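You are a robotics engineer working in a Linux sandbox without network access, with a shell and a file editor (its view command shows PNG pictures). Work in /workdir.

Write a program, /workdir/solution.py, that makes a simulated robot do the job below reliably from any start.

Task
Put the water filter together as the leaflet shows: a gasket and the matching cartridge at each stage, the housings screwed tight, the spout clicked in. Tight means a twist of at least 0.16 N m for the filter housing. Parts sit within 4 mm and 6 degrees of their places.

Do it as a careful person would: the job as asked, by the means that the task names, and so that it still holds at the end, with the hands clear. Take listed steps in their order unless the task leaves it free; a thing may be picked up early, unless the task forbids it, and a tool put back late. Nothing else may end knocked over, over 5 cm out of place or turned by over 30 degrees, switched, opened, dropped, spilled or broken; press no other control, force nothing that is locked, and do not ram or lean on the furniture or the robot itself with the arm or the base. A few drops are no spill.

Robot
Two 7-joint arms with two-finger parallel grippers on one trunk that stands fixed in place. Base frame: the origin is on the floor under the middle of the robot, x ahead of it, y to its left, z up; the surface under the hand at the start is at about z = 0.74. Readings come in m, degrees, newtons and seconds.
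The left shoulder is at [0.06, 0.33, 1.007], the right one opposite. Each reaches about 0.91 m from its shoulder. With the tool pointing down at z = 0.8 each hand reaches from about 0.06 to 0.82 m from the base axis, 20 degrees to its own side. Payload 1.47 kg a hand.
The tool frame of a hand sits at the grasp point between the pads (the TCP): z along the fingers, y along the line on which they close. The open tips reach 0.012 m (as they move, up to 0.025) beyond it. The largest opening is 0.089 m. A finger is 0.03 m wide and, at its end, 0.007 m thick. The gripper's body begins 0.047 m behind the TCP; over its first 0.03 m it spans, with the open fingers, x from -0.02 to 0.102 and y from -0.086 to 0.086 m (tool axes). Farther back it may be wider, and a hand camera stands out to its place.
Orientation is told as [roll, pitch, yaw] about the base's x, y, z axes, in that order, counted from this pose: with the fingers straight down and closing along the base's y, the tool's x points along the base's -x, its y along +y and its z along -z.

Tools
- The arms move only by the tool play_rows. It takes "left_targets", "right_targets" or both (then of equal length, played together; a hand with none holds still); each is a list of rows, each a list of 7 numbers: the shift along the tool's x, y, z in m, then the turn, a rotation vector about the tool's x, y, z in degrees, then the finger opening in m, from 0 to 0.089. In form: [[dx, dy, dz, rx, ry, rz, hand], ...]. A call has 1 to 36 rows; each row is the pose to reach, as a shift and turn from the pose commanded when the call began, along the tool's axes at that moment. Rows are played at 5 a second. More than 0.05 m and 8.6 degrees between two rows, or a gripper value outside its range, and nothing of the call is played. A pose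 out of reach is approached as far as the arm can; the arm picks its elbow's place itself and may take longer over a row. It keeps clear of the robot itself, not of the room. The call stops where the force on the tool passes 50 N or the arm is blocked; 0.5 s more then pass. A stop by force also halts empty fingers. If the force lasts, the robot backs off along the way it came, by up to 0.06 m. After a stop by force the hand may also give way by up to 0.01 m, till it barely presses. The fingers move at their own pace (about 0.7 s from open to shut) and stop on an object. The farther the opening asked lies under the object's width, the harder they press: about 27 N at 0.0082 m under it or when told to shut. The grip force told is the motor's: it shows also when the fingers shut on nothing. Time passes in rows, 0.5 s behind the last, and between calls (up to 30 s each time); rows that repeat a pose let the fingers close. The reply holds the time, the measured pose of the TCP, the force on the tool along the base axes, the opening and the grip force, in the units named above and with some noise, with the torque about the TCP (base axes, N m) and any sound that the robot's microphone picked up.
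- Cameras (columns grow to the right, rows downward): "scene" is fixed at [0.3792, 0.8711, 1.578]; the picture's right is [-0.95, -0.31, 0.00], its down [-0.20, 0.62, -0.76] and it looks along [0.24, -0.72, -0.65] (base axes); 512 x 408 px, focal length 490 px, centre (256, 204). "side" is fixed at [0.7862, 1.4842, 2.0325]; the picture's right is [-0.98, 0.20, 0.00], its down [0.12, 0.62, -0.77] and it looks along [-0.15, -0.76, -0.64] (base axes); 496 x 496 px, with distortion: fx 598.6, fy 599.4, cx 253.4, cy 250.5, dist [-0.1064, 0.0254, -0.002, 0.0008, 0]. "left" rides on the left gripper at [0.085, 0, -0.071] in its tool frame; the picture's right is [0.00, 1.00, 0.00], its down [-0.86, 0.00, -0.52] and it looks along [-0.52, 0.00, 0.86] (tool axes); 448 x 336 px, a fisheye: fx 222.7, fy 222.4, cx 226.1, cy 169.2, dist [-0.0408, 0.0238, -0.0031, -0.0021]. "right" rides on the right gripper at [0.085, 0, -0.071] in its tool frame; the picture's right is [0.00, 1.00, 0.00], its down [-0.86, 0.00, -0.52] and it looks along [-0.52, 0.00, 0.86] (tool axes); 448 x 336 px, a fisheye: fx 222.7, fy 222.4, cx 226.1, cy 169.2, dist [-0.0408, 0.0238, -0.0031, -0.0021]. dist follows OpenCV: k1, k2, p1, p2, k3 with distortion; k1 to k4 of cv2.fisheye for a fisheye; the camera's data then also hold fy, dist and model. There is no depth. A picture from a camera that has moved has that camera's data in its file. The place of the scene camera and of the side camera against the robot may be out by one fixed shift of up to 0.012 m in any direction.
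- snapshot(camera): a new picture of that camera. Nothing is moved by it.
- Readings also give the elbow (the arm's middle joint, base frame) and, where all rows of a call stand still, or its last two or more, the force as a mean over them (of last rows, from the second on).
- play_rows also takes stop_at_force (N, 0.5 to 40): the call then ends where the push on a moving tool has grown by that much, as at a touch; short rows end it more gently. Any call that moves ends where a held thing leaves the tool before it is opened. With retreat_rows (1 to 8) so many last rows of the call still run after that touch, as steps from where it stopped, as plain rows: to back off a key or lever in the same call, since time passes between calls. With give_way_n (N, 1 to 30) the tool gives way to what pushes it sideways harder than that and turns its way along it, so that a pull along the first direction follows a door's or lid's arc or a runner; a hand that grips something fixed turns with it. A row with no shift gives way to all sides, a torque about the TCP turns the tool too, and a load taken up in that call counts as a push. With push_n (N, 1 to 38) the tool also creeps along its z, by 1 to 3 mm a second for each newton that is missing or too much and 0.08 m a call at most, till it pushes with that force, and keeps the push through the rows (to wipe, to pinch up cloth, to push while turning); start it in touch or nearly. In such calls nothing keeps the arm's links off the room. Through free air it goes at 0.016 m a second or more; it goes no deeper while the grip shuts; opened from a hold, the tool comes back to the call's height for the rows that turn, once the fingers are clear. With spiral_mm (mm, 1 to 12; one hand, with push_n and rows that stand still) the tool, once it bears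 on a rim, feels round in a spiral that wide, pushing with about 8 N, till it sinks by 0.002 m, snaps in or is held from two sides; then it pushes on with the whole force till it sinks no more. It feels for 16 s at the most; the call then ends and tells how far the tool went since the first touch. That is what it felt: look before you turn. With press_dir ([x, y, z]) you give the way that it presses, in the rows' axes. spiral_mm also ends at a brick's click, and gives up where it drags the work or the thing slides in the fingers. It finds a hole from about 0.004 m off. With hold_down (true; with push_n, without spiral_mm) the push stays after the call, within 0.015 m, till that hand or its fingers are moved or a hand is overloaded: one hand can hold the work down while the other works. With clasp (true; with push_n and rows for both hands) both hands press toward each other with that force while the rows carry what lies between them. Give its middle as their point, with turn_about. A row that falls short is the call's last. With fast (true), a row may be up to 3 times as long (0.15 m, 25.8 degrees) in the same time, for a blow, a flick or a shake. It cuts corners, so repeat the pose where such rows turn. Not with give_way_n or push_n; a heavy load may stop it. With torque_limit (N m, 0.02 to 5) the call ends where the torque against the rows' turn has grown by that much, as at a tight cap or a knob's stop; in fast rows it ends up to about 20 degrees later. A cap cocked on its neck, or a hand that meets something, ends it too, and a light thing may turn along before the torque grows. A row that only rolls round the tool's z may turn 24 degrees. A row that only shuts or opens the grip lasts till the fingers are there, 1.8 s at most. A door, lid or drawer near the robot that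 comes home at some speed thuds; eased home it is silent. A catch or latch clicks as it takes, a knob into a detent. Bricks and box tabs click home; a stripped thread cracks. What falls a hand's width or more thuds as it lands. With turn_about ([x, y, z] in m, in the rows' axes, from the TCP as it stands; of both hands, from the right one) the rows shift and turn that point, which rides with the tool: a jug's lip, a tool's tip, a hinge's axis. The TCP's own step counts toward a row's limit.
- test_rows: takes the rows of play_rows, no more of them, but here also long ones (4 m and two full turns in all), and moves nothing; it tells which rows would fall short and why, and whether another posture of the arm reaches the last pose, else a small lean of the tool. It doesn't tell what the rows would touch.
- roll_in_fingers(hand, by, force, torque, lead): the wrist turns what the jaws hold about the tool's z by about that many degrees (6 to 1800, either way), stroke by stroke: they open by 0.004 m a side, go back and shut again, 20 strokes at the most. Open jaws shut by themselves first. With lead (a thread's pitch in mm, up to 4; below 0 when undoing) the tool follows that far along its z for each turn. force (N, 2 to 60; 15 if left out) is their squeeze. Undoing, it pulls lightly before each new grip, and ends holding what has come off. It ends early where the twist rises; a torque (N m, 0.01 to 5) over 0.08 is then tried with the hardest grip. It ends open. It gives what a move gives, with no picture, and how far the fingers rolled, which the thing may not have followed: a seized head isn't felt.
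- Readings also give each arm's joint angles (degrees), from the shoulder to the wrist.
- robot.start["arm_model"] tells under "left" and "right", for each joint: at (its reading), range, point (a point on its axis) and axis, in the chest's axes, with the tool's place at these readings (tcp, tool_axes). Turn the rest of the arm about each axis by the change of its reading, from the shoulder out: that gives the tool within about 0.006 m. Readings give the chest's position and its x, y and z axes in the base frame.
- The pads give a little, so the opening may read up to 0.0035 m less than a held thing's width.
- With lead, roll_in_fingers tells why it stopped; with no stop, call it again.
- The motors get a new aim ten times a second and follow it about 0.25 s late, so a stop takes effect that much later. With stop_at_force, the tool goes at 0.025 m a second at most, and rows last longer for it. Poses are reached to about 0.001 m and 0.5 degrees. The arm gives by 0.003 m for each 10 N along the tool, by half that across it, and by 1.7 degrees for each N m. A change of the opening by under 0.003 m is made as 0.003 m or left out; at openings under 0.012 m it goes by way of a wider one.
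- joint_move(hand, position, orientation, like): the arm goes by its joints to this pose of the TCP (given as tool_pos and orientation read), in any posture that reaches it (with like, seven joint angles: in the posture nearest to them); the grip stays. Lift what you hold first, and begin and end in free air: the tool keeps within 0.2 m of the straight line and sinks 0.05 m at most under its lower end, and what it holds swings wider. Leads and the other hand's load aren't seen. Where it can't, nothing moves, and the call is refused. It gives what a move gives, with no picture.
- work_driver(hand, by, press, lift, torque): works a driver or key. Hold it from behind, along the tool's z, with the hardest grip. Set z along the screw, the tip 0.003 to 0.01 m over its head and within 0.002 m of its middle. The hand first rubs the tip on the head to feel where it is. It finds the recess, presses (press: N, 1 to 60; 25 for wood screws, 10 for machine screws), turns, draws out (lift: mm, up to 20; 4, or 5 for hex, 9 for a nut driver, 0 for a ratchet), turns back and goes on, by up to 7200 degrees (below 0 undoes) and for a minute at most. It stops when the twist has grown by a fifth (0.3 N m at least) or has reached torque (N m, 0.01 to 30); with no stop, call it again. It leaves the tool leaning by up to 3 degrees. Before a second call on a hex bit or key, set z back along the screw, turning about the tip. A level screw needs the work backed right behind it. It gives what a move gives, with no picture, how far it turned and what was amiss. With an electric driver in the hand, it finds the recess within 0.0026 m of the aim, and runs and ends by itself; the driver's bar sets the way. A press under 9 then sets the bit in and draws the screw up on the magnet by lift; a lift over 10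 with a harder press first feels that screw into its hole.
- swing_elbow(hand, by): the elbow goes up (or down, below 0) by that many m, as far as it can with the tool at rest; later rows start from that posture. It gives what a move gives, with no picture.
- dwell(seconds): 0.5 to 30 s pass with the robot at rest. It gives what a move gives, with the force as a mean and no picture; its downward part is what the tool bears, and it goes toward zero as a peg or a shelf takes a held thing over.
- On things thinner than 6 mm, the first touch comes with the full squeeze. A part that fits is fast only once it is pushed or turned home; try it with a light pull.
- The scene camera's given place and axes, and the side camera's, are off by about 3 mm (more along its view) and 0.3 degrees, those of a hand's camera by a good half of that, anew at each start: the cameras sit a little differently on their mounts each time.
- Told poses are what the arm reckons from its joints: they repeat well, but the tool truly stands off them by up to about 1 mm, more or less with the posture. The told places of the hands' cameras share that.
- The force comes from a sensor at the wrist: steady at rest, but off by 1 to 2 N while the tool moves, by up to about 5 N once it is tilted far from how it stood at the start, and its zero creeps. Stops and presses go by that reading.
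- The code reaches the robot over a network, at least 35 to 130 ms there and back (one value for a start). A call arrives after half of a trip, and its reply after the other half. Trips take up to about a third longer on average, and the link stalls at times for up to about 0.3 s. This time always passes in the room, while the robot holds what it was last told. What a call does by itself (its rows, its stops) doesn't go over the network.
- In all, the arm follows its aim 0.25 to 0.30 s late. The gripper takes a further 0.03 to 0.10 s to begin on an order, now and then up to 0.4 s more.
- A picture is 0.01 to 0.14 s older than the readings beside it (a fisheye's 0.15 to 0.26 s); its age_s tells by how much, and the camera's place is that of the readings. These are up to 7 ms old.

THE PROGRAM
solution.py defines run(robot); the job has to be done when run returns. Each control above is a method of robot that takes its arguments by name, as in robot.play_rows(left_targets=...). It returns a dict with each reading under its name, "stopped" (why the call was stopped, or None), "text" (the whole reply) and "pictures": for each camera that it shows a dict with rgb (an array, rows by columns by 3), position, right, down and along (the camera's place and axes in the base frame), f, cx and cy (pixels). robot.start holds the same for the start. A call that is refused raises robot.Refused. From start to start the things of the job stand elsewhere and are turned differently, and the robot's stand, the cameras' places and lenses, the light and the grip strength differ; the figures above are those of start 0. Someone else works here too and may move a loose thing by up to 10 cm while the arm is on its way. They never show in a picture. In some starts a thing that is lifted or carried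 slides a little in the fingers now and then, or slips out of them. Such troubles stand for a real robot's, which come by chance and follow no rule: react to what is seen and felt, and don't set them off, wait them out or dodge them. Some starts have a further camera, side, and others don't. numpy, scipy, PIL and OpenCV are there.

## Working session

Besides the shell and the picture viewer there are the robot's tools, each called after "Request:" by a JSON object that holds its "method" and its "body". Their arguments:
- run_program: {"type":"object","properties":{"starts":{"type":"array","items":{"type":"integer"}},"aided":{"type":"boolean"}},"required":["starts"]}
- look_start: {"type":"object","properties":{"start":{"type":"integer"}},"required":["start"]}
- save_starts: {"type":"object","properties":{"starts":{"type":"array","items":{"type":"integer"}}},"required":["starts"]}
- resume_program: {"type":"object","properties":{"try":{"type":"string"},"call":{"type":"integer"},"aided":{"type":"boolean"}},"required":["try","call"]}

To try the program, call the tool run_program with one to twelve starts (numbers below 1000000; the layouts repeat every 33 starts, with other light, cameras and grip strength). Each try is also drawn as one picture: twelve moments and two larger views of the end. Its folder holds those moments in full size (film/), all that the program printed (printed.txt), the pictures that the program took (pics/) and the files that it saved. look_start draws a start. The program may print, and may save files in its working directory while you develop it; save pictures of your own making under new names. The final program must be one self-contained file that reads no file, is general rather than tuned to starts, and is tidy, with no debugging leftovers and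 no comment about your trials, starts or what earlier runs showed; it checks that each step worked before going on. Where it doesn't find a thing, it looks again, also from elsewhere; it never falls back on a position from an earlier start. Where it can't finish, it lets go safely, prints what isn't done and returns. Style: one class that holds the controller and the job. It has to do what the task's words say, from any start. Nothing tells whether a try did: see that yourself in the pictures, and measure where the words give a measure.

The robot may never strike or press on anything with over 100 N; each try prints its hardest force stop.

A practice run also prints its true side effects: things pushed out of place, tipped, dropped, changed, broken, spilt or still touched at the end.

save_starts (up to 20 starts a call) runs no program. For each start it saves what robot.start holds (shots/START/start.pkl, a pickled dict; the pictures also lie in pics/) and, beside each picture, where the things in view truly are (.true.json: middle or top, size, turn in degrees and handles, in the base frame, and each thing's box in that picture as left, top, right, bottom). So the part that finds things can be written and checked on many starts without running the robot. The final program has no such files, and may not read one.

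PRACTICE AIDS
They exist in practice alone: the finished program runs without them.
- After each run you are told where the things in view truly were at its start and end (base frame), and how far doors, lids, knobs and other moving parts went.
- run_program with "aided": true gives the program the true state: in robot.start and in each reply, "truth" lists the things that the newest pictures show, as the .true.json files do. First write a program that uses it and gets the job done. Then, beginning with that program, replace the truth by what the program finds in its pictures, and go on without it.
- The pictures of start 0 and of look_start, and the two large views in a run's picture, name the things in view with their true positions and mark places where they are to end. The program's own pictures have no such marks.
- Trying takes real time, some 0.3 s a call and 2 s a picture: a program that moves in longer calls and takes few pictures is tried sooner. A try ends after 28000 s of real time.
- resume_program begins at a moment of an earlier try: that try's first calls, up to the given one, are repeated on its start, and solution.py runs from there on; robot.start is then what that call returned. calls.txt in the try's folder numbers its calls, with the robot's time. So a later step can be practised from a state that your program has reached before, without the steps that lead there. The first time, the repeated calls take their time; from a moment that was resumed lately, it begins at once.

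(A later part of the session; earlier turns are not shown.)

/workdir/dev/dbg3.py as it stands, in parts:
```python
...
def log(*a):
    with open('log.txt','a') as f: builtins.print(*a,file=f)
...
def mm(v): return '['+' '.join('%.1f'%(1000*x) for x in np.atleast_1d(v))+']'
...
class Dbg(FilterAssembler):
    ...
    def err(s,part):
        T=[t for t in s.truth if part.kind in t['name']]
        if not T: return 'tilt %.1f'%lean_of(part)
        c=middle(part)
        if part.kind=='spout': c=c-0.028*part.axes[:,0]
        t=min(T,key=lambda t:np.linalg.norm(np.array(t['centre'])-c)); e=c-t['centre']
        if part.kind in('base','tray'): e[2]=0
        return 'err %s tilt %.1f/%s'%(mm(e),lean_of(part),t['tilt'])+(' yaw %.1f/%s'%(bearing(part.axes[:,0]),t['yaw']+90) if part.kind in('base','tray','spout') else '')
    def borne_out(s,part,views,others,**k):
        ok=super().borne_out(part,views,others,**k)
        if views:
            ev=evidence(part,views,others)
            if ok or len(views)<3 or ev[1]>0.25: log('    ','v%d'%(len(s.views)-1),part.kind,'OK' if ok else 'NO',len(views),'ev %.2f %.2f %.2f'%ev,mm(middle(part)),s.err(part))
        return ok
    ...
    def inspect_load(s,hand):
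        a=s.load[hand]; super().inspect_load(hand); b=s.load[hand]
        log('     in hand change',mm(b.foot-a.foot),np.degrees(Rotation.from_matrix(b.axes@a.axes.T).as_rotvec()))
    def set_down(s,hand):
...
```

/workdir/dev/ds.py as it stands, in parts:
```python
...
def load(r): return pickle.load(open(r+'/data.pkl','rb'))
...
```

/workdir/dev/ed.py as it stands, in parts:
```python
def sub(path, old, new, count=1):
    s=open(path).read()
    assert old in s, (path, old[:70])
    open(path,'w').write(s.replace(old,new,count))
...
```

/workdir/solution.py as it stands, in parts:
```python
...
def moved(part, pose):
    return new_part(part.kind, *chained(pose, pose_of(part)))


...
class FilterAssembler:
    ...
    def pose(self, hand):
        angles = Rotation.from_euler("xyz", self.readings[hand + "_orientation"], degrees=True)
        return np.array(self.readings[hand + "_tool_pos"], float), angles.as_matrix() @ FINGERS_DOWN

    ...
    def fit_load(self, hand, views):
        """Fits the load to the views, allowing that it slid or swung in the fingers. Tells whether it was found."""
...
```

```bash
cd /workdir; cat src/e_handling.py
```

```text
    # ------------------------------------------------------------------ choosing grips

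    def effort(self, hand, p, frame, rise, kind, ignore):
        """How awkward it is to stand at this pose, to rise from it and to back off; infinite if it can't be done."""
        crosswise, twist = self.crosswise(hand, p, frame[:, 2]), self.twist(hand, p, frame)
        if crosswise > 0.75 or not self.reaches(hand, p + rise * UP, frame) or not self.reaches(hand, p, frame):
            return np.inf
        ways = [0 * UP, rise / 2 * UP, rise * UP, -0.03 * frame[:, 2], -0.06 * frame[:, 2]]
        room = self.clearance([(p + way, frame) for way in ways], gripper_spheres(OPENINGS[kind][0]), ignore).min()
        return (np.inf if room < 0.0015 else 2500 * max(0.0, 0.012 - room)) + 25 * crosswise ** 2 \
            + 0.02 * abs(twist - self.twist_now(hand)) + 0.3 * max(0.0, abs(twist - 180) - 160)

    def grip(self, part, drop, spin, lean):
        """The pose of the tool in the part's frame, with the fingertips clear of what the part rests on."""
        frame = tool_frame(spin, lean)
        point = np.array([-0.012 * (part.kind == "spout"), 0, SIZE[part.kind][1] - drop])
        p, axes = chained(pose_of(part), (point, frame))
        half = OPENINGS[part.kind][0] / 2 + 0.007
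        sweep = np.outer((1, -1), np.linspace(0.02, half, 8)).ravel()
        tips = p + lattice(np.linspace(-0.015, 0.015, 10), sweep, [0.012], 0)[:, :3] @ axes.T
        height = p[2] - self.floor_under(tips).max() - 0.001 - abs(axes[2, :2]) @ [0.015, half]
        depth = tip_reach(OPENINGS[part.kind][2]) - height / max(-axes[2, 2], 0.1)
        return point - np.clip(depth, 0, 0.022) * frame[:, 2], frame

    def placements(self, hand, load, berth, steepest):
        """The poses of the tool that put this load at the berth, the handiest first."""
        rise, found = berth.hover - berth.foot[2], []
        if angle_between(load.axes[:, 2], -UP) <= steepest:
            for spin in (0,) if load.kind == "spout" else range(0, 360, 15):
                p, frame = chained((berth.foot, berth.axes @ turn(UP, spin)), inverse(pose_of(load)))
                found.append((self.effort(hand, p, frame, rise, load.kind, berth.support), (p, frame)))
        return handiest(found)

    def lift_for(self, part):
        """How far a part has to rise to be clear of what it stands on or in."""
        on_base = part.kind != "gasket" and distance_to(self.base, part.foot) < 0.005 and part.foot[2] > BASE_TOP - 0.005
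        return max(0.06 if part.kind == "spout" else 0.02, (HEIGHTS[part.kind][0] - part.foot[2]) * on_base)

    def plans(self, part, berth, steepest):
        """The hands and grips that take the part to the berth, the handiest first."""
        on_ribs = part.kind == "gasket" and abs(part.foot[2] - RIB_TOP) < 0.002 and lean_of(part) < 1
        spins, lift, found = range(0, 360, 180 if on_ribs or part.kind == "spout" else 15), self.lift_for(part), []
        for drop, lean in HOLDS[part.kind]:
            downward = [spin for spin in spins if abs(lean) <= steepest
                        and (tilt := part.axes[2] @ tool_frame(spin, lean))[2] < -0.68 and abs(tilt[1]) < 0.3]
            grips = [self.grip(part, drop, spin, lean) for spin in downward]
            for hand in HANDS:
                picks = []
                for grip in grips:
                    p, frame = chained(pose_of(part), grip)
                    effort = self.effort(hand, p, frame, lift, part.kind, part)
                    effort += 0.4 * abs(lean) + 40 * abs(frame[2, 1]) + 30 * np.linalg.norm(p - SHOULDER[hand])
                    effort += 2000 * max(0.0, (middle(part) - p) @ frame[:, 2]) * (part.kind == "gasket")
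                    picks.append((effort, (hand, grip)))
                found += [(effort, (hand, grip)) for effort, (_, grip) in sorted(picks, key=lambda entry: entry[0])[:2]
                          if effort < np.inf
                          and (not berth or self.placements(hand, new_part(part.kind, *inverse(grip)), berth, steepest))]
        return handiest(found)

    def berth(self, kind, y):
        """The place on the base that a part is carried to."""
        hover, z = HEIGHTS[kind]
        foot = self.on_base(y, BOSS_TOP if kind == "gasket" else z)
        return SimpleNamespace(kind=kind, y=y, foot=foot, axes=self.base.axes, hover=hover, support=self.base)

    def free_spots(self, kind):
        """Places on the table in front of the base where a part can stand, and both hands can reach it."""
        spots = [np.array([TABLE_FRONT + 0.085, y, TABLE]) for y in (0, -0.08, 0.08, -0.15, 0.15, -0.22, 0.22)]
        return [SimpleNamespace(kind=kind, foot=p, axes=np.eye(3), hover=TABLE + 0.03, support=None) for p in spots
                if min(distance_to(thing, p + 0.01 * UP) for thing in self.things()) > 0.05]

    # ------------------------------------------------------------------ taking and carrying

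    def approach(self, hand, part, grip, back):
        """Stands `back` behind the grip and looks at the part once more. Tells whether the hand got there."""
        p, frame = chained(pose_of(part), grip)
        views = self.look_from(hand, p - back * frame[:, 2], frame)
        if views and not self.locate(part, views):
            self.forget(part)
            raise RuntimeError(f"the {part.kind} is not where it was")
        return bool(views)

    def close_on(self, hand, kind, p, frame):
        """Puts the open fingers round a part, and shuts them."""
        _, shut, width = OPENINGS[kind]
        self.settle(hand, p - 0.035 * frame[:, 2], frame)
        if self.shift(hand, 0.035 * frame[:, 2], step=0.005, rest=1, stop_at_force=6)["stopped"]:
            raise RuntimeError(f"the fingers met something on their way to the {kind}")
        self.set_fingers(hand, shut, rest=4)
        too_stiff = kind == "gasket" and self.readings[hand + "_finger_force"] > 8
        if not self.grips(hand) or abs(self.gap(hand) - width) > 0.005 or too_stiff:
            self.set_fingers(hand, OPENINGS[kind][0])
            raise RuntimeError(f"the fingers missed the {kind}")

    def is_round_boss(self, part, y):
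        """Whether this is a ring that lies round the boss of that stage, or hangs on it."""
        return part.kind == "gasket" and np.linalg.norm((part.foot - self.on_base(y, TABLE))[:2]) < 0.017

    def fetch(self, berth):
        """Picks up a part for the berth, with a grip that serves there or else at a free spot. Gives the hand."""
        kind = berth.kind
        if self.missing(kind):
            self.search(kind, self.last_seen)
        parts = sorted((part for part in self.known(kind) if not any(self.is_round_boss(part, y) for y in STAGES)),
                       key=lambda part: (lean_of(part) > 45, np.linalg.norm(part.foot - berth.foot)))
        goals = [(berth, 26)] + [(spot, 110) for spot in self.free_spots(kind)[:2]] + [(None, 110)]
        for (goal, steepest), part in product(goals, parts):
            self.last_seen = part.foot
            for hand, grip in self.plans(part, goal, steepest)[:5]:
                self.opening[hand] = OPENINGS[kind][0]
                if self.approach(hand, part, grip, 0.13) and self.approach(hand, part, grip, 0.06) \
                        and self.arm_can(hand, [chained(pose_of(part), grip)]):
                    self.forget(part)
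                    self.close_on(hand, kind, *chained(pose_of(part), grip))
                    self.load[hand] = new_part(kind, *inverse(grip))
                    self.shift(hand, self.lift_for(part) * UP, step=0.01)
                    return hand
        raise RuntimeError(f"there is no way to take the {kind}")

    def upright_at(self, hand, foot, frame=None):
        """The pose of the tool, near `frame`, at which its load stands upright with its foot at this place."""
        frame = self.aim[hand][1] if frame is None else frame
        frame = turn_between(frame @ self.load[hand].axes[:, 2], UP) @ frame
        return foot - frame @ self.load[hand].foot, frame

    def prove_hold(self, hand, berth):
        """Touches the table with the load to learn how far it has slid, and looks how it leans.

        Tells whether the hold is good enough to go on with.
        """
        spots = sorted(self.free_spots(berth.kind), key=lambda spot: abs(spot.foot[1] - berth.foot[1]))
        for spot, (_, frame) in product(spots[:3], self.placements(hand, self.load[hand], berth, 32)[:3]):
            if self.travel(hand, *self.upright_at(hand, spot.foot + 0.028 * UP, frame)):
                slide = self.lower(hand, TABLE - 0.012) - TABLE
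                self.load[hand].foot = self.load[hand].foot - slide * self.pose(hand)[1][2]
                self.shift(hand, 0.02 * UP, step=0.01, rest=2)
                return self.inspect_load(hand) and slide < 0.006 or berth.kind == "spout"
        return False

    def hover(self, hand, berth):
        """Holds the load right over its berth. Tells whether this hold allows that."""
        if berth.kind != "gasket" and not self.prove_hold(hand, berth):
            return False
        for _, frame in self.placements(hand, self.load[hand], berth, 32)[:4]:
            if self.travel(hand, *self.upright_at(hand, at_height(berth.foot, berth.hover), frame)):
                self.glide(hand, rest=1)
                view = self.check_base(hand)
                if berth.kind not in ("gasket", "spout") and self.load_has_shifted(hand, view):
                    return False
                self.settle(hand, *self.upright_at(hand, self.on_base(berth.y, berth.hover)))
                return True
        return False

    def lower(self, hand, z, step=0.002):
        """Lowers the load till its foot is at this height or it touches. Gives the height of its foot."""
        self.shift(hand, (z - self.held(hand).foot[2]) * UP, step=step, rest=1, stop_at_force=4)
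        return self.held(hand).foot[2]

    def let_go(self, hand):
        """Opens the fingers and draws them off the part. Gives the part."""
        part, self.load[hand] = self.held(hand), None
        self.last_seen = part.foot
        self.set_fingers(hand, OPENINGS[part.kind][0], rest=3)
        self.withdraw(hand)
        return part

    def withdraw(self, hand, back=0.06):
        p, frame = self.aim[hand]
        self.glide(hand, self.drawn_in(hand, p - back * frame[:, 2], frame[:, 2]), step=0.012, rest=1)

    def set_down(self, hand):
        """Stands the load on a free spot of the table."""
        for spot in self.free_spots(self.load[hand].kind):
            for p, frame in self.placements(hand, self.load[hand], spot, 115)[:3]:
                if self.travel(hand, p + 0.025 * UP, frame):
                    self.glide(hand, rest=1)
                    self.inspect_load(hand)
                    self.glide(hand, *self.upright_at(hand, spot.foot + 0.015 * UP), rest=1)
                    self.lower(hand, TABLE - 0.015)
                    self.loose.append(new_part(spot.kind, at_height(self.let_go(hand).foot, TABLE)))
                    return
        self.lay_down(hand)

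    def lay_down(self, hand):
        """Puts the load on a free spot of the table as it hangs, with its top towards the robot if it lies."""
        load, frame = self.load[hand], self.aim[hand][1]
        if lean_of(self.held(hand)) > 45:
            frame = turn(UP, 180 - bearing(frame @ load.axes[:, 2])) @ frame
        spheres = part_spheres(moved(load, (0 * UP, frame)))
        lowest = at_height(spheres.mean(0), (spheres[:, 2] - spheres[:, 3]).min())
        for spot in self.free_spots(load.kind):
            if self.travel(hand, spot.foot + 0.025 * UP - lowest, frame):
                self.lower(hand, self.held(hand).foot[2] - 0.035)
                self.loose.append(self.let_go(hand))
                return
        raise RuntimeError("there is no place to put the part down")

    def bring(self, berth):
        """Gets a part to hover over the berth, taking a new hold on the way if need be. Gives the hand."""
        for _ in range(4):
            hand = next((hand for hand in HANDS if self.load[hand]), None) or self.fetch(berth)
            if self.hover(hand, berth):
                return hand
            self.set_down(hand)
        raise RuntimeError(f"the {berth.kind} can't be brought to its place")
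```

```bash
cd /workdir; cat src/f_job.py; cat dev/mock.py; cat dev/sv.py; cat dev/al.py; cat dev/ed.py
```

```text
    # ------------------------------------------------------------------ the job

    def seen_at(self, kind, y, views):
        """The part that the views show in or on this place of the base; None if they show none."""
        seat, others = self.seat(kind, y), self.things()
        parts = [new_part(kind, seat.foot + rise * UP, seat.axes) for rise in (0, 0.006)]
        if kind == "gasket":
            parts += [new_part(kind, seat.foot + 0.008 * UP + off * heading(yaw), turn(heading(yaw + 90), 18))
                      for off, yaw in product((0.002, 0.007, 0.012), np.arange(0, 360, 45.0))]
        tilt = 5 if kind == "gasket" else 2
        part = best_fit(parts, views, (0.003, 0.003, 0.004, tilt, tilt, 1), others)
        return part if self.borne_out(part, views, others) else None

    def sits(self, part, y):
        off = middle(part) - middle(self.seat(part.kind, y))
        return max(np.hypot(*off[:2]), abs(off[2])) < 0.004 and lean_of(part) < 6 and (part.kind != "spout" or "snap" in self.heard)

    def nearer_hand(self, y):
        return "left" if self.on_base(y, TABLE)[1] > 0 else "right"

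    def fit(self, kind, y, put_in):
        """Brings a part to its place and puts it in, unless one that was lost from sight is there already."""
        part = None
        self.loose = [thing for thing in self.loose if not self.is_round_boss(thing, y)]
        if self.missing(kind):
            target = middle(self.seat(kind, y))
            part = self.seen_at(kind, y, [view for yaw in (-30, 30) for view in self.look_at(self.nearer_hand(y), target, yaw, 0.25, 55)])
        if not part:
            hand = self.bring(self.berth(kind, y))
            put_in(hand, y)
            self.let_go(hand)
            part = self.seen_at(kind, y, [self.look(hand)])
        if part and kind == "gasket" and not self.sits(part, y):
            part = self.ease_down(part, y)
        if not part or not self.sits(part, y):
            self.loose += [part] if part and kind != "gasket" else []
            raise RuntimeError(f"the {kind} is not seen to sit in its place")
        self.fitted.append(moved(self.seat(kind, y), inverse(pose_of(self.base))))

    def lower_tips(self, hand, z, step):
        """Lowers the load till the fingertips are at this height."""
        spheres, (p, frame) = gripper_spheres(self.gap(hand)), self.pose(hand)
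        tips = p[2] + (spheres[:, :3] @ frame[2] - spheres[:, 3]).min()
        self.lower(hand, self.held(hand).foot[2] - (tips - z), step)

    def put_gasket_in(self, hand, y):
        """The ring is carried squeezed to an oval; it is round again once it is down over the spigot."""
        self.lower_tips(hand, BOSS_TOP + 0.003, 0.005)
        self.glide(hand, rest=2)
        if self.gap(hand) < 0.05:
            raise RuntimeError("the gasket isn't round")
        self.inspect_load(hand)
        self.settle(hand, *self.upright_at(hand, self.on_base(y, self.held(hand).foot[2])))
        self.lower_tips(hand, BASE_TOP + 0.002, 0.002)

    def ease_down(self, ring, y):
        """Nudges the low side of a ring that hangs on its boss inwards, and presses it down. Gives the ring as it is then."""
        hand, low = self.nearer_hand(y), unit(at_height(ring.axes[:, 2], 0))
        over = lambda p, tips, gap: at_height(p, tips + tip_reach(gap))
        frame = min((tool_frame(bearing(low) + spin) for spin in (90, -90)),
                    key=lambda frame: abs(self.twist(hand, ring.foot, frame) - 180))
        self.opening[hand] = 0.066
        if not self.look_from(hand, over(ring.foot, 0.83, 0.066), frame):
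            raise RuntimeError("the gasket is out of reach")
        self.check_base(hand)
        self.glide(hand, over(ring.foot, BASE_TOP + 0.002, 0.0575), step=0.005, stop_at_force=4)
        self.opening[hand] = 0.0575
        self.glide(hand, over(self.on_base(y, TABLE) - 0.0025 * low, BASE_TOP + 0.002, 0.0575), step=0.002, rest=2)
        self.opening[hand] = 0.064
        self.glide(hand, over(self.on_base(y, TABLE), BASE_TOP + 0.002, 0.0575), rest=1)
        self.shift(hand, 0.025 * UP, step=0.01)
        self.set_fingers(hand, 0.047)
        self.glide(hand, over(self.on_base(y, TABLE), BASE_TOP + 0.004, 0.047), step=0.003, stop_at_force=4)
        self.withdraw(hand, 0.03)
        self.opening[hand] = OPENINGS["gasket"][0]
        self.withdraw(hand, 0.03)
        return self.seen_at("gasket", y, [self.look(hand)])

    def sink(self, hand, z, margin):
        """Lowers the load to its seat at this height; where it bears on a rim just above, it feels for the way in."""
        self.lower(hand, z + 0.025, step=0.005)
        if z + margin < self.lower(hand, z - 0.008) < z + 0.022:
            self.glide(hand, rest=4, push_n=8, spiral_mm=4, press_dir=self.down(hand))
        if self.held(hand).foot[2] > z + margin:
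            raise RuntimeError(f"the {self.load[hand].kind} doesn't go down to its seat")

    def put_cartridge_in(self, hand, _):
        self.sink(hand, BOSS_TOP, 0.007)

    def put_housing_on(self, hand, _):
        self.sink(hand, HEIGHTS["housing"][1], 0.0022)

    def put_spout_in(self, hand, y):
        """Tries places round the aim, lifting between them, till the stem is in the socket; then pushes it home."""
        for radius, yaw in [(0.0, 0), *product((0.0013, 0.0026), (0, 180, 60, 240, 120, 300))]:
            self.settle(hand, *self.upright_at(hand, self.on_base(y, SOCKET_TOP + 0.01) + radius * heading(yaw)))
            if self.lower(hand, SOCKET_TOP - 0.02) < SOCKET_TOP - 0.006:
                break
            self.shift(hand, 0.006 * UP)
        else:
            raise RuntimeError("the spout doesn't go into its socket")
        self.heard = ""
        for _ in range(3):
            if "snap" not in self.heard:
                self.glide(hand, rest=5, push_n=19, press_dir=self.down(hand))
        self.shift(hand, ARM_GIVE * self.readings[hand + "_wrist_force"][2] * UP, step=0.004)
        if "snap" not in self.heard:
            raise RuntimeError("the spout doesn't click in")

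    def fit_gasket(self, stage):
        self.fit("gasket", STAGES[stage], self.put_gasket_in)

    def fit_cartridge(self, stage):
        self.fit(self.cartridges[stage], STAGES[stage], self.put_cartridge_in)

    def fit_housing(self, stage):
        self.fit("housing", STAGES[stage], self.put_housing_on)

    def fit_spout(self):
        self.fit("spout", SOCKET, self.put_spout_in)

    def screw_housing(self, stage):
        y, z = STAGES[stage], HEIGHTS["housing"][1] + SIZE["housing"][1] - 0.012
        hand = self.nearer_hand(y)
        frame = tool_frame(bearing(self.on_base(y, z) - SHOULDER[hand]) + 270)
        self.park(other(hand))
        self.opening[hand] = OPENINGS["housing"][0]
        if not self.travel(hand, self.on_base(y, z + 0.05), frame):
            raise RuntimeError("the housing is out of reach")
        self.check_base(hand)
        self.close_on(hand, "housing", self.on_base(y, z), frame)
        reply = self.command("roll_in_fingers", hand=hand, by=1800, force=20, torque=TIGHT_TORQUE, lead=THREAD_PITCH)
        self.aim[hand], self.opening[hand] = self.pose(hand), OPENINGS["housing"][0]
        self.withdraw(hand)
        self.rolled[y] += abs(reply["fingers rolled"])
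        if "torque asked for" not in (reply["stopped"] or "") or self.rolled[y] < 0.75 * THREAD_ANGLE:
            raise RuntimeError("the housing isn't screwed down")

    def recover(self):
        """Takes the hands up and away from whatever went wrong."""
        for hand in HANDS:
            if self.load[hand]:
                self.shift(hand, max(0.0, HEIGHTS[self.load[hand].kind][0] - self.held(hand).foot[2]) * UP, step=0.01)
            elif self.aim[hand][0][2] < 1.0:
                if self.grips(hand):
                    self.set_fingers(hand, min(WIDE_OPEN, self.gap(hand) + 0.018))
                self.withdraw(hand, 0.08)

    def attempt(self, step, *arguments):
        """Runs a step till it works, within reason. Tells whether it did."""
        for tries in range(8):
            try:
                if tries:
                    self.recover()
                step(*arguments)
                return True
            except (RuntimeError, self.robot.Refused) as trouble:
                print(f"Trouble: {trouble}.")
        return False

    def clear_hands(self):
        for hand in HANDS:
            if self.load[hand]:
                self.set_down(hand)
            self.park(hand)

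    def steps(self):
        stages = list(enumerate(("left", "middle", "right")))
        return [("find the parts", self.survey),
                *[(f"seat the {name} gasket", self.fit_gasket, i) for i, name in stages[::-1]],
                *[(f"seat the {name} cartridge", self.fit_cartridge, i) for i, name in stages[::-1]],
                *[(f"{verb} the {name} housing", step, i) for i, name in stages
                  for verb, step in (("put on", self.fit_housing), ("tighten", self.screw_housing))],
                ("click the spout in", self.fit_spout)]

    def assemble(self):
        steps = self.steps()
        while steps and self.attempt(*steps[0][1:]):
            steps.pop(0)
        if not self.attempt(self.clear_hands):
            steps.append(("take the hands clear",))
        print("Not done: " + ", ".join(step[0] for step in steps) + "." if steps else "The water filter is put together.")
import sys,time,glob; sys.path.insert(0,'/workdir/dev')
import common
exec(''.join(open(f).read() for f in sorted(glob.glob('/workdir/src/[a-f]_*.py'))))
np.set_printoptions(precision=3,suppress=True,linewidth=220)
class Rob:
    class Refused(Exception): pass
    def __init__(s,st):
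        s.start={k:v for k,v in st.items() if k!='pictures'}; s.r=dict(s.start); s.t=0
    def test_rows(s,**k): return {'text':'ok'}
    def play_rows(s,**k):
        h='left' if 'left_targets' in k else 'right'; R=np.array(k[h+'_targets']); assert len(R)<=36
        d=np.diff(np.vstack([np.zeros(7),R]),axis=0); assert np.linalg.norm(d[:,:3],axis=1).max()<0.05
        rot=Rotation.from_rotvec(np.vstack([np.zeros(3),R[:,3:6]]),degrees=True); assert np.degrees((rot[:-1].inv()*rot[1:]).magnitude()).max()<8.6
        c=s.c; p,F=c.pose(h); tw=c.twist_now(h)
        for row in R:
            q=p+F@row[:3]; G=F@Rotation.from_rotvec(row[3:6],degrees=True).as_matrix(); tw+=wrapped(c.twist(h,q,G)-tw)
        s.set(h,q,G,tw); s.t+=0.2*len(R)+0.8
        g=R[-1,6]; w={v[1]:v[2] for v in OPENINGS.values()}; s.r[h+'_finger_gap']=0.054 if g==0.032 and abs(q[0]-0.645)<0.02 and q[2]<0.825 and c.load[h] and abs(q[1]-c.table_middle)<0.14 else w.get(g,g); s.r[h+'_finger_force']=20*(g in w)
        return dict(s.r,stopped=None,text='',time_s=s.t)
    def set(s,h,q,G,tw):
        s.r[h+'_tool_pos']=q; s.r[h+'_orientation']=Rotation.from_matrix(G@FINGERS_DOWN).as_euler('xyz',degrees=True); s.r[h+'_joint angles']=[0,0,0,90,0,65,(tw-180)*(1 if h=='left' else -1)]
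    def roll_in_fingers(s,**k): s.t+=80; return dict(s.r,stopped='the twist at the wrist rose to the torque asked for',text='',**{'fingers rolled':1080})
class M(FilterAssembler):
    def look(s,h): return 1
    def locate(s,p,v): return True
    def inspect_load(s,h): pass
    def sits(s,k,y,v): return True
    def is_fast(s,h): return True
    def survey(s): s.cartridges=list(CARTRIDGES)
    def lower(s,h,z,*a,**k):
        kind=s.load[h].kind; return super().lower(h,max(z,TABLE if z<TABLE else HEIGHTS[kind][1]),*a,**k)
    def close_on(s,h,kind,p,F):
        s.out.append('%s%s:%d'%(kind[0],h[0].upper(),angle_between(F[:,2],-UP))); super().close_on(h,kind,p,F)
    def set_down(s,h): s.out.append('RELAY(%d)'%angle_between(s.load[h].axes[:,2],-UP)); super().set_down(h)
    def travel(s,h,p,F,**k):
        ok=super().travel(h,p,F,**k)
        if not ok: s.out.append('x')
        return ok
def world(i,rng):
    T=common.truth(i); out=[]
    for t in T:
        n=t['name']; c=np.array(t['centre'],float); k=next((k for k in SIZE if k in n),None)
        if k=='spout':
            p=new_part(k,at_height(c,0.743)+0.031*heading(t['yaw']+90),turn(UP,t['yaw']+90)@turn([0,-1,0],2)); ax=turn(UP,t['yaw']+90); out+=[p,new_part('tray',p.foot-ax@SPOUT_HOLDER,ax)]
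        elif k=='gasket': out.append(new_part(k,at_height(c,RIB_TOP),turn(UP,t['yaw']+90)))
        elif k and t['tilt']<45: out.append(new_part(k,at_height(c,TRAY_FLOOR)))
        elif k: out.append(('L',k,c))
    G=[p for p in out if getattr(p,'kind','')=='gasket']; m=np.mean([g.foot for g in G],0); out.append(new_part('tray',at_height(m,TABLE)+G[0].axes@[0.038,0,0],G[0].axes))
    P=[p for p in out if not isinstance(p,tuple)]
    for _,k,c in [p for p in out if isinstance(p,tuple)]:
        for _ in range(500):
            ax=turn(UP,rng.uniform(0,360))@turn([0,-1,0],90); p=new_part(k,c-ax[:,2]*0.0605,ax); sp=part_spheres(p)
            if all((distance_to(q,sp[:,:3])-sp[:,3]).min()>(-0.003 if q.kind=='tray' else 0.003) for q in P): break
        P.append(p)
    return P
BY={0:-.012,1:-.012,2:.088,3:.088,4:.088,8:.088,9:.038,11:.038,12:-.062,15:.088,16:.038,17:-.112,18:-.062,19:.038,31:-.112,32:-.062}
if __name__=='__main__':
  for i in eval(sys.argv[1]):
    rng=np.random.default_rng(i+1000*int(sys.argv[2]) if len(sys.argv)>2 else i)
    r=Rob(common.load(i)); c=M(r); r.c=c; c.out=[]; c.loose=world(i,rng); c.table_middle=BY.get(i,-.012); c.base=new_part('base',[.645,c.table_middle,TABLE])
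    L=[round(bearing(p.axes[:,2])) for p in c.loose if lean_of(p)>45]
    t=time.process_time()
    try: c.assemble()
    except RuntimeError as e: c.out.append('FAIL '+str(e))
    print(i,L,'t %d cpu %d'%(r.t,time.process_time()-t),*c.out,flush=True)
# replays every three- or four-view scan of the logged runs; lists the evidence of true and false candidates
import sys; sys.path.insert(0,'/workdir/dev')
from al import *
import pv,collections,multiprocessing
exec(''.join(open('/workdir/src/'+n).read() for n in('c_motion.py','d_seeing.py','e_handling.py','f_job.py')),vars(pv))
class S(pv.FilterAssembler):
    def __init__(s,base,truth):
        s.base=base; s.loose=[]; s.fitted=[]; s.load={'left':None,'right':None}; s.table_middle=base.foot[1]; s.truth=truth; s.rec=[]; s.ribbed=1
    def missing(s,k): return 1 if k!='tray' else super().missing(k)
    def borne_out(s,part,views,others,**k):
        c=middle(part)-(0.028*part.axes[:,0] if part.kind=='spout' else 0); t=near(s.truth,part.kind,c); e=c-t['centre']
        if part.kind=='tray': e[2]=0
        true=np.linalg.norm(e)<0.006
        s.rec.append((part.kind,true,evidence(part,views,others),super().borne_out(part,views,others,**k),e,s.crowds(part),middle(part))); return true
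def one(run):
    D=[d for d in ALL if d['id'].startswith(run+':') and 'survey' in d['tag']]
    if len(D)<19: return run,[]
    truth=list({(t['name'],tuple(t['centre'])):t for d in D for t in d['truth']}.values())
    base=[SimpleNamespace(**t) for t in D[17]['things'] if t['kind']=='base'][0]; s=S(base,truth)
    scans=[([MK(d) for d in D[a:a+3]],np.array([TABLE_FRONT+.02,base.foot[1]+o-.2]),np.array([LEAFLET_FOOT+.02,base.foot[1]+o+.2])) for a,o in((6,-.35),(15,.35))]
    s.take_stock(scans); n=collections.Counter(t.kind for t in s.loose)
    if any(n[k]!=COUNT[k] for k in COUNT): print(run,'COUNT',dict(n))
    return run,s.rec
if __name__=='__main__':
    runs=sorted({d['id'].split(':')[0] for d in ALL})
    R=multiprocessing.Pool(2).map(one,runs); pickle.dump(R,open('sv.pkl','wb'))
    np.set_printoptions(precision=2)
    for k in COUNT:
        for true in(True,False):
            L=[(run,r) for run,rec in R for r in rec if r[0]==k and r[1]==true and not r[5]]
            if not L: continue
            A=np.array([r[2] for _,r in L]); q=[0,5,50] if true else [50,95,100]; sc=A[:,1]+.5*A[:,2]
            print(k,true,len(A),'edge',np.percentile(A[:,1],q),'con',np.percentile(A[:,2],q),'score',np.percentile(sc,q),'wrong',sum(r[3]!=true for _,r in L), *(('err',np.abs([r[4] for _,r in L]).max(0)*1000) if true else (L[sc.argmax()][0],mm(L[sc.argmax()][1][4]))))
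from vw import *
import pv
ALL=pickle.load(open('/workdir/dev/all.pkl','rb'))
def MK(d):
    d=dict(d); d['pic']=dict(d['pic']); d['pic']['rgb']=cv2.imdecode(d['pic']['rgb'],1); v=mk(d); v.id=d['id']; return v
def near(truth,kind,c):
    T=[t for t in truth if kind in t['name']]
    return min(T,key=lambda t:np.linalg.norm(np.array(t['centre'])-c)) if T else None
def mm(v): return '['+' '.join('%.1f'%(1000*x) for x in np.atleast_1d(v))+']'
def sub(path, old, new, count=1):
    s=open(path).read()
    assert old in s, (path, old[:70])
    open(path,'w').write(s.replace(old,new,count))
def between(path, a, b, new):
    s=open(path).read(); i=s.index(a); j=s.index(b,i) if b else len(s)
    open(path,'w').write(s[:i]+new+s[j:])
A,B,C,D,E,F=['/workdir/src/'+n for n in('a_head.py','b_vision.py','c_motion.py','d_seeing.py','e_handling.py','f_job.py')]
```

```bash
cd /workdir; python3 - <<'EOF'
import sys; sys.path.insert(0,'dev')
from ed import *
sub('/workdir/dev/dbg3.py',"a=s.load[hand]; super().inspect_load(hand); b=s.load[hand]\n        log('     in hand change',mm(b.foot-a.foot),np.degrees(Rotation.from_matrix(b.axes@a.axes.T).as_rotvec()))",
"a=s.load[hand]; r=super().inspect_load(hand); b=s.load[hand]\n        log('     in hand change',r,mm(b.foot-a.foot),np.degrees(Rotation.from_matrix(b.axes@a.axes.T).as_rotvec())); return r\n    def fit_load(s,hand,view,slides,swings,play):\n        l,sc=super().fit_load(hand,view,slides,swings,play); p=moved(l,s.pose(hand)); log('       fit_load v%d'%(len(s.views)-1),len(slides),len(swings),'score %.2f'%sc,s.err(p)); return l,sc")
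sub('/workdir/dev/dbg3.py',"'ev %.2f %.2f %.2f'%ev,","'ev %.2f %.2f %.2f'%ev,'sc %.2f'%(ev[1]+ev[2]/2),")
EOF
dev/mk.sh dev/dbg3.py; python3 -m pyflakes solution.py | head; cat dev/pv.py dev/vw.py dev/q3.py dev/q10.py dev/mkds.py
```

```text
1526 solution.py
import sys,time; sys.path.insert(0,'/workdir/dev')
from ds import *
exec(open('/workdir/src/a_head.py').read()+open('/workdir/src/b_vision.py').read())
np.set_printoptions(precision=3,suppress=True,linewidth=220)
def V(d): return new_view(d['hand'],d['pic'],d['pose'],d['gap'])
def cmap(v):
    m=v.maps; im=m['white'][...,None]*[255,255,255]+m['green'][...,None]*[0,160,0]+m['red'][...,None]*[255,0,0]+m['blue'][...,None]*[0,0,255]+m['black'][...,None]*[200,0,200]
    return im*(0.4+0.6*v.free[...,None])+(1-v.free[...,None])*40
def masked(v): return v.rgb*(0.6+0.4*v.free[...,None])+(1-v.free[...,None])*[0,0,70]
def draw(v,parts,sc=2,shape=None,im=None):
    im=cv2.resize(np.clip(v.rgb if im is None else im,0,255).astype(np.uint8),None,fx=sc,fy=sc,interpolation=cv2.INTER_CUBIC)
    for p in parts:
        P,o,sh=outline(SHAPES[p.kind],p.foot,p.axes,v.eye)
        for u in project(v,P[sh]): cv2.circle(im,tuple(int(round(x*16)) for x in (u+0.5)*sc-0.5),16,(0,255,255),-1,cv2.LINE_AA,4)
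    return im
def tbase(D):
    b=[t for t in alltruth(D) if 'base' in t['name']][0]; return new_part('base',at_height(b['centre'],TABLE))
def tparts(D):
    out=[]
    for t in alltruth(D):
        n=t['name']; c=np.array(t['centre'],float)
        k=next((k for k in list(SIZE)+['tray','base'] if k in n),None)
        if k is None: continue
        if k=='spout': p=new_part(k,at_height(c,t['foot_top_z'][0])+0.031*heading(t['yaw']+90),turn(UP,t['yaw']+90)@turn([0,-1,0],2))
        elif k in('tray','base'): p=new_part(k,at_height(c,TABLE),turn(UP,t['yaw']+90))
        else: p=new_part(k,c-UP*SIZE[k][1]/2)
        p.tilt=t['tilt']; out.append(p)
    return out
def calviews(D):
    vs=[V(d) for d in D]
    for v,d in zip(vs,D): v.tag=d['tag']
    for h in HANDS:
        b=tbase(D); c=[v for v in vs if v.hand==h and v.tag in('cal','find')]
        m=refine(b,c,(.01,.01,.0007,.2,.2,3),reaches=(8,5,3,2,2),camera_spread=1)
        for v in vs:
            if v.hand==h and v.tag not in('cal','find'): remount(v,m)
    return vs
def ptilt(p): return angle_between(p.axes[:,2],UP)
def oldview(f):
    d=pickle.load(open('/workdir/runs/'+f+'.pkl','rb')); st=d['state']; e=np.array(d['pic']['position'])
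    h=min(HANDS,key=lambda h:np.linalg.norm(e-st[h+'_tool_pos']))
    pose=(np.array(st[h+'_tool_pos']),Rotation.from_euler('xyz',st[h+'_orientation'],degrees=True).as_matrix()@FINGERS_DOWN)
    v=new_view(h,d['pic'],pose,st[h+'_finger_gap']); v.gap=st[h+'_finger_gap']; v.truth=d['truth']; return v
import sys,glob,pickle; sys.path.insert(0,'/workdir/dev')
from pv import *
def LV(run):
    D=pickle.load(open(f'/workdir/runs/{run}/views.pkl','rb'))
    for d in D: d['pic']['rgb']=cv2.imdecode(d['pic']['rgb'],1)
    return D
def mk(d):
    v=V(d); remount(v,d['mount']); v.things=[SimpleNamespace(**t) for t in d['things']]; v.load=d['load'] and moved(SimpleNamespace(**d['load']),v.pose); v.truth=d['truth']; v.gap=d['gap']; v.tag=d['tag']; return v
if __name__=='__main__':
    ims=[];tags=[]
    for a in sys.argv[2:]:
        run,idx=a.split(':'); D=LV(run)
        for i in eval('['+idx+']'):
            v=mk(D[i]); ims.append(draw(v,[v.load] if v.load and 'd' in sys.argv[1] else [],2)); tags.append(f'{run[4:]} v{i} {D[i]["tag"][:14]}')
    n=int(sys.argv[1][0]); mont(ims,n,'/workdir/view/v1.png',min(1,1900/n/896),tags)
# single-view evidence: true parts near the tool versus displaced guesses
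from al import *
import sys
rng=np.random.default_rng(0)
def cases(kinds):
    for d in ALL:
        if d['load'] or d['oload'] if 'oload' in d else d['load']: continue
        if 'survey' in d['tag']: continue
        p,F=d['pose']
        for t in d['things']:
            pass
        for kind in kinds:
            t=near(d['truth'],kind,p+0.1*F[:,2])
            if not t: continue
            c=np.array(t['centre']); l=(c-p)@F
            if np.hypot(l[0],l[1])>0.05 or l[2]>0.22 or (kind not in d['tag'] and not(kind in CARTRIDGES and 'cartridge' in d['tag'])) or 'screw' in d['tag']: continue
            if t['tilt']<=2: part=new_part(kind,c-UP*SIZE[kind][1]/2)
            elif t['tilt']>85:
                K=[SimpleNamespace(**k) for k in d['things'] if k['kind']==kind]
                K=[k for k in K if np.linalg.norm(middle(k)-c)<0.01]
                if not K: continue
                part=new_part(kind,c-K[0].axes[:,2]*SIZE[kind][1]/2,K[0].axes)
            else: continue
            yield d,part
def run(kinds,verbose=True):
    P=[];N=[]
    for d,part in cases(kinds):
        v=MK(d); others=[t for t in v.things if not(t.kind==part.kind and np.linalg.norm(middle(t)-middle(part))<0.02)]
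        c=middle(part); q=new_part(part.kind,part.foot+np.r_[rng.normal(0,0.001,2),0],part.axes)
        sp=(0.003,0.003,0.0002,0,0,3*(lean_of(q)>45))
        refine(q,[v],sp,others=others); e=evidence(q,[v],others)
        P.append((*e,1000*np.linalg.norm(middle(q)-c),part.foot[2]>0.78,d['id']))
        for k in range(3):
            q=new_part(part.kind,part.foot+rng.uniform(0.012,0.06)*heading(rng.uniform(0,360)),part.axes)
            refine(q,[v],sp,others=others)
            t=near(v.truth,part.kind,middle(q))
            if np.linalg.norm(middle(q)-t['centre'])>0.005: N.append(evidence(q,[v],others))
    A=np.array([p[:5] for p in P],float); N=np.array(N)
    for name,S in (('free',A[A[:,4]==0]),('seated',A[A[:,4]==1])):
        if len(S): print(kinds,name,len(S),'edge',np.percentile(S[:,1],[0,3,10,50]),'con',np.percentile(S[:,2],[0,3,10,50]),'sum',np.percentile(S[:,1]+S[:,2],[0,3,10,50]),'err',np.percentile(S[:,3],[50,90,100]))
    print('   neg',len(N),'edge',np.percentile(N[:,1],[50,90,97,100]),'con',np.percentile(N[:,2],[50,90,97,100]),'sum',np.percentile(N[:,1]+N[:,2],[50,90,97,100]))
    if verbose: print('   worst',[(p[5][4:],round(p[1],2),round(p[2],2)) for p in sorted(P,key=lambda p:p[1]+p[2])[:6]])
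if __name__=='__main__':
    np.set_printoptions(precision=2)
    for k in sys.argv[1:]: run([k])
from al import *
def show(ids,sc=3,W=106,H=170):
    ims=[]
    for i in ids:
        d=[d for d in ALL if d['id'].endswith(i)][0]; v=MK(d); kind=d['load']['kind']
        t=near(v.truth,kind,v.pose[0]); part=new_part(kind,np.array(t['centre'])-SIZE[kind][1]/2*UP); others=v.things
        refine(part,[v],(0.002,0.0007,0.0002,0.7,1.5,0.5),(4,3,2,2),others,v.pose[1])
        c=project(v,along(part,0.06)); o=np.clip((c-[W/2,H/2]).astype(int),0,[448-W,336-H])
        crop=lambda a:cv2.resize(np.clip(a[o[1]:o[1]+H,o[0]:o[0]+W],0,255).astype(np.uint8),None,fx=sc,fy=sc,interpolation=cv2.INTER_CUBIC)
        im=crop(v.rgb); P,out,_=silhouette(part,v,others); _,off,tr=find_edges(v,MIX.get(part.kind),P,out,2)
        for u,g in zip(project(v,P),tr*(abs(off)<1)): cv2.circle(im,tuple(int(round(x*16)) for x in (u-o+0.5)*sc-0.5),22,(0,255,0) if g>0.5 else (255,0,0),-1,cv2.LINE_AA,4)
        ims.append(im[::-1,::-1])
    cv2.imwrite('/workdir/view/v1.png',np.hstack(ims)[...,::-1])
show(sys.argv[1:])
# collects views with truth from the logged runs into one light dataset
import glob,pickle,sys
out=[]
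for f in sorted(glob.glob('/workdir/runs/0[2-9]*/views.pkl')):
    run=f.split('/')[-2]
    if int(run[:3])<22: continue
    D=pickle.load(open(f,'rb'))
    for i,d in enumerate(D):
        if d.get('truth') and 'mount' in d: d['id']=run+':%d'%i; out.append(d)
pickle.dump(out,open('/workdir/dev/all.pkl','wb')); print(len(out))
python3.13: No module named pyflakes
```

```bash
cd /workdir/dev; ls -la all.pkl; ls ../runs | tail -30; time OMP_NUM_THREADS=1 timeout 560 python3 sv.py
```

```text
-rw-r--r-- 1 agent agent 545921859 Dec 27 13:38 all.pkl
021_start4
021_start5
021_start8
022_start0
022_start17
022_start2
022_start30
023_start0
023_start17
023_start30
023_start41
023_start45
023_start51
024_start107
024_start140
024_start30
024_start51
024_start83
025_start100
025_start101
025_start102
025_start104
025_start108
025_start112
025_start116
025_start120
025_start127
025_start129
025_start130
025_start131
tray True 54 edge [0.64 0.65 0.73] con [0.4  0.53 0.67] score [0.89 0.94 1.12] wrong 0 err [1.74 2.92 0.  ]
housing True 97 edge [0.52 0.58 0.77] con [0.31 0.34 0.51] score [0.68 0.78 1.02] wrong 0 err [3.67 2.54 3.4 ]
housing False 212 edge [0.31 0.42 0.46] con [0.11 0.16 0.19] score [0.37 0.49 0.53] wrong 0 023_start45 [-69.2 608.1 -33.5]
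gasket True 81 edge [0.68 0.71 0.8 ] con [0.96 0.98 0.99] score [1.17 1.2  1.29] wrong 0 err [2.06 2.98 0.03]
gasket False 162 edge [0.17 0.22 0.25] con [0.12 0.17 0.19] score [0.23 0.3  0.33] wrong 0 025_start129 [-16.3 -40.4 -9.0]
sediment True 27 edge [0.72 0.79 0.87] con [0.58 0.61 0.77] score [1.05 1.13 1.25] wrong 0 err [2.67 2.3  0.54]
sediment False 111 edge [0.24 0.34 0.4 ] con [0.07 0.2  0.24] score [0.28 0.42 0.45] wrong 0 025_start130 [37.1 18.8 -31.0]
carbon True 27 edge [0.74 0.78 0.89] con [0.6  0.6  0.69] score [1.07 1.14 1.23] wrong 0 err [2.64 3.03 0.53]
carbon False 257 edge [0.23 0.43 0.57] con [0.08 0.14 0.23] score [0.27 0.46 0.61] wrong 0 025_start104 [-72.6 -40.3 -31.2]
mineral True 27 edge [0.71 0.75 0.86] con [0.77 0.79 0.85] score [1.11 1.14 1.29] wrong 0 err [2.41 3.37 0.53]
mineral False 253 edge [0.27 0.39 0.43] con [0.06 0.14 0.21] score [0.3  0.43 0.51] wrong 0 025_start100 [6.5 62.9 -30.4]
spout True 27 edge [0.47 0.5  0.58] con [0.28 0.29 0.33] score [0.63 0.65 0.76] wrong 0 err [1.67 1.95 1.72]
spout False 180 edge [0.31 0.42 0.5 ] con [0.2  0.28 0.41] score [0.42 0.55 0.7 ] wrong 5 025_start127 [181.3 498.6 -89.0]
real	2m50.684s
user	5m14.298s
sys	0m1.381s
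```

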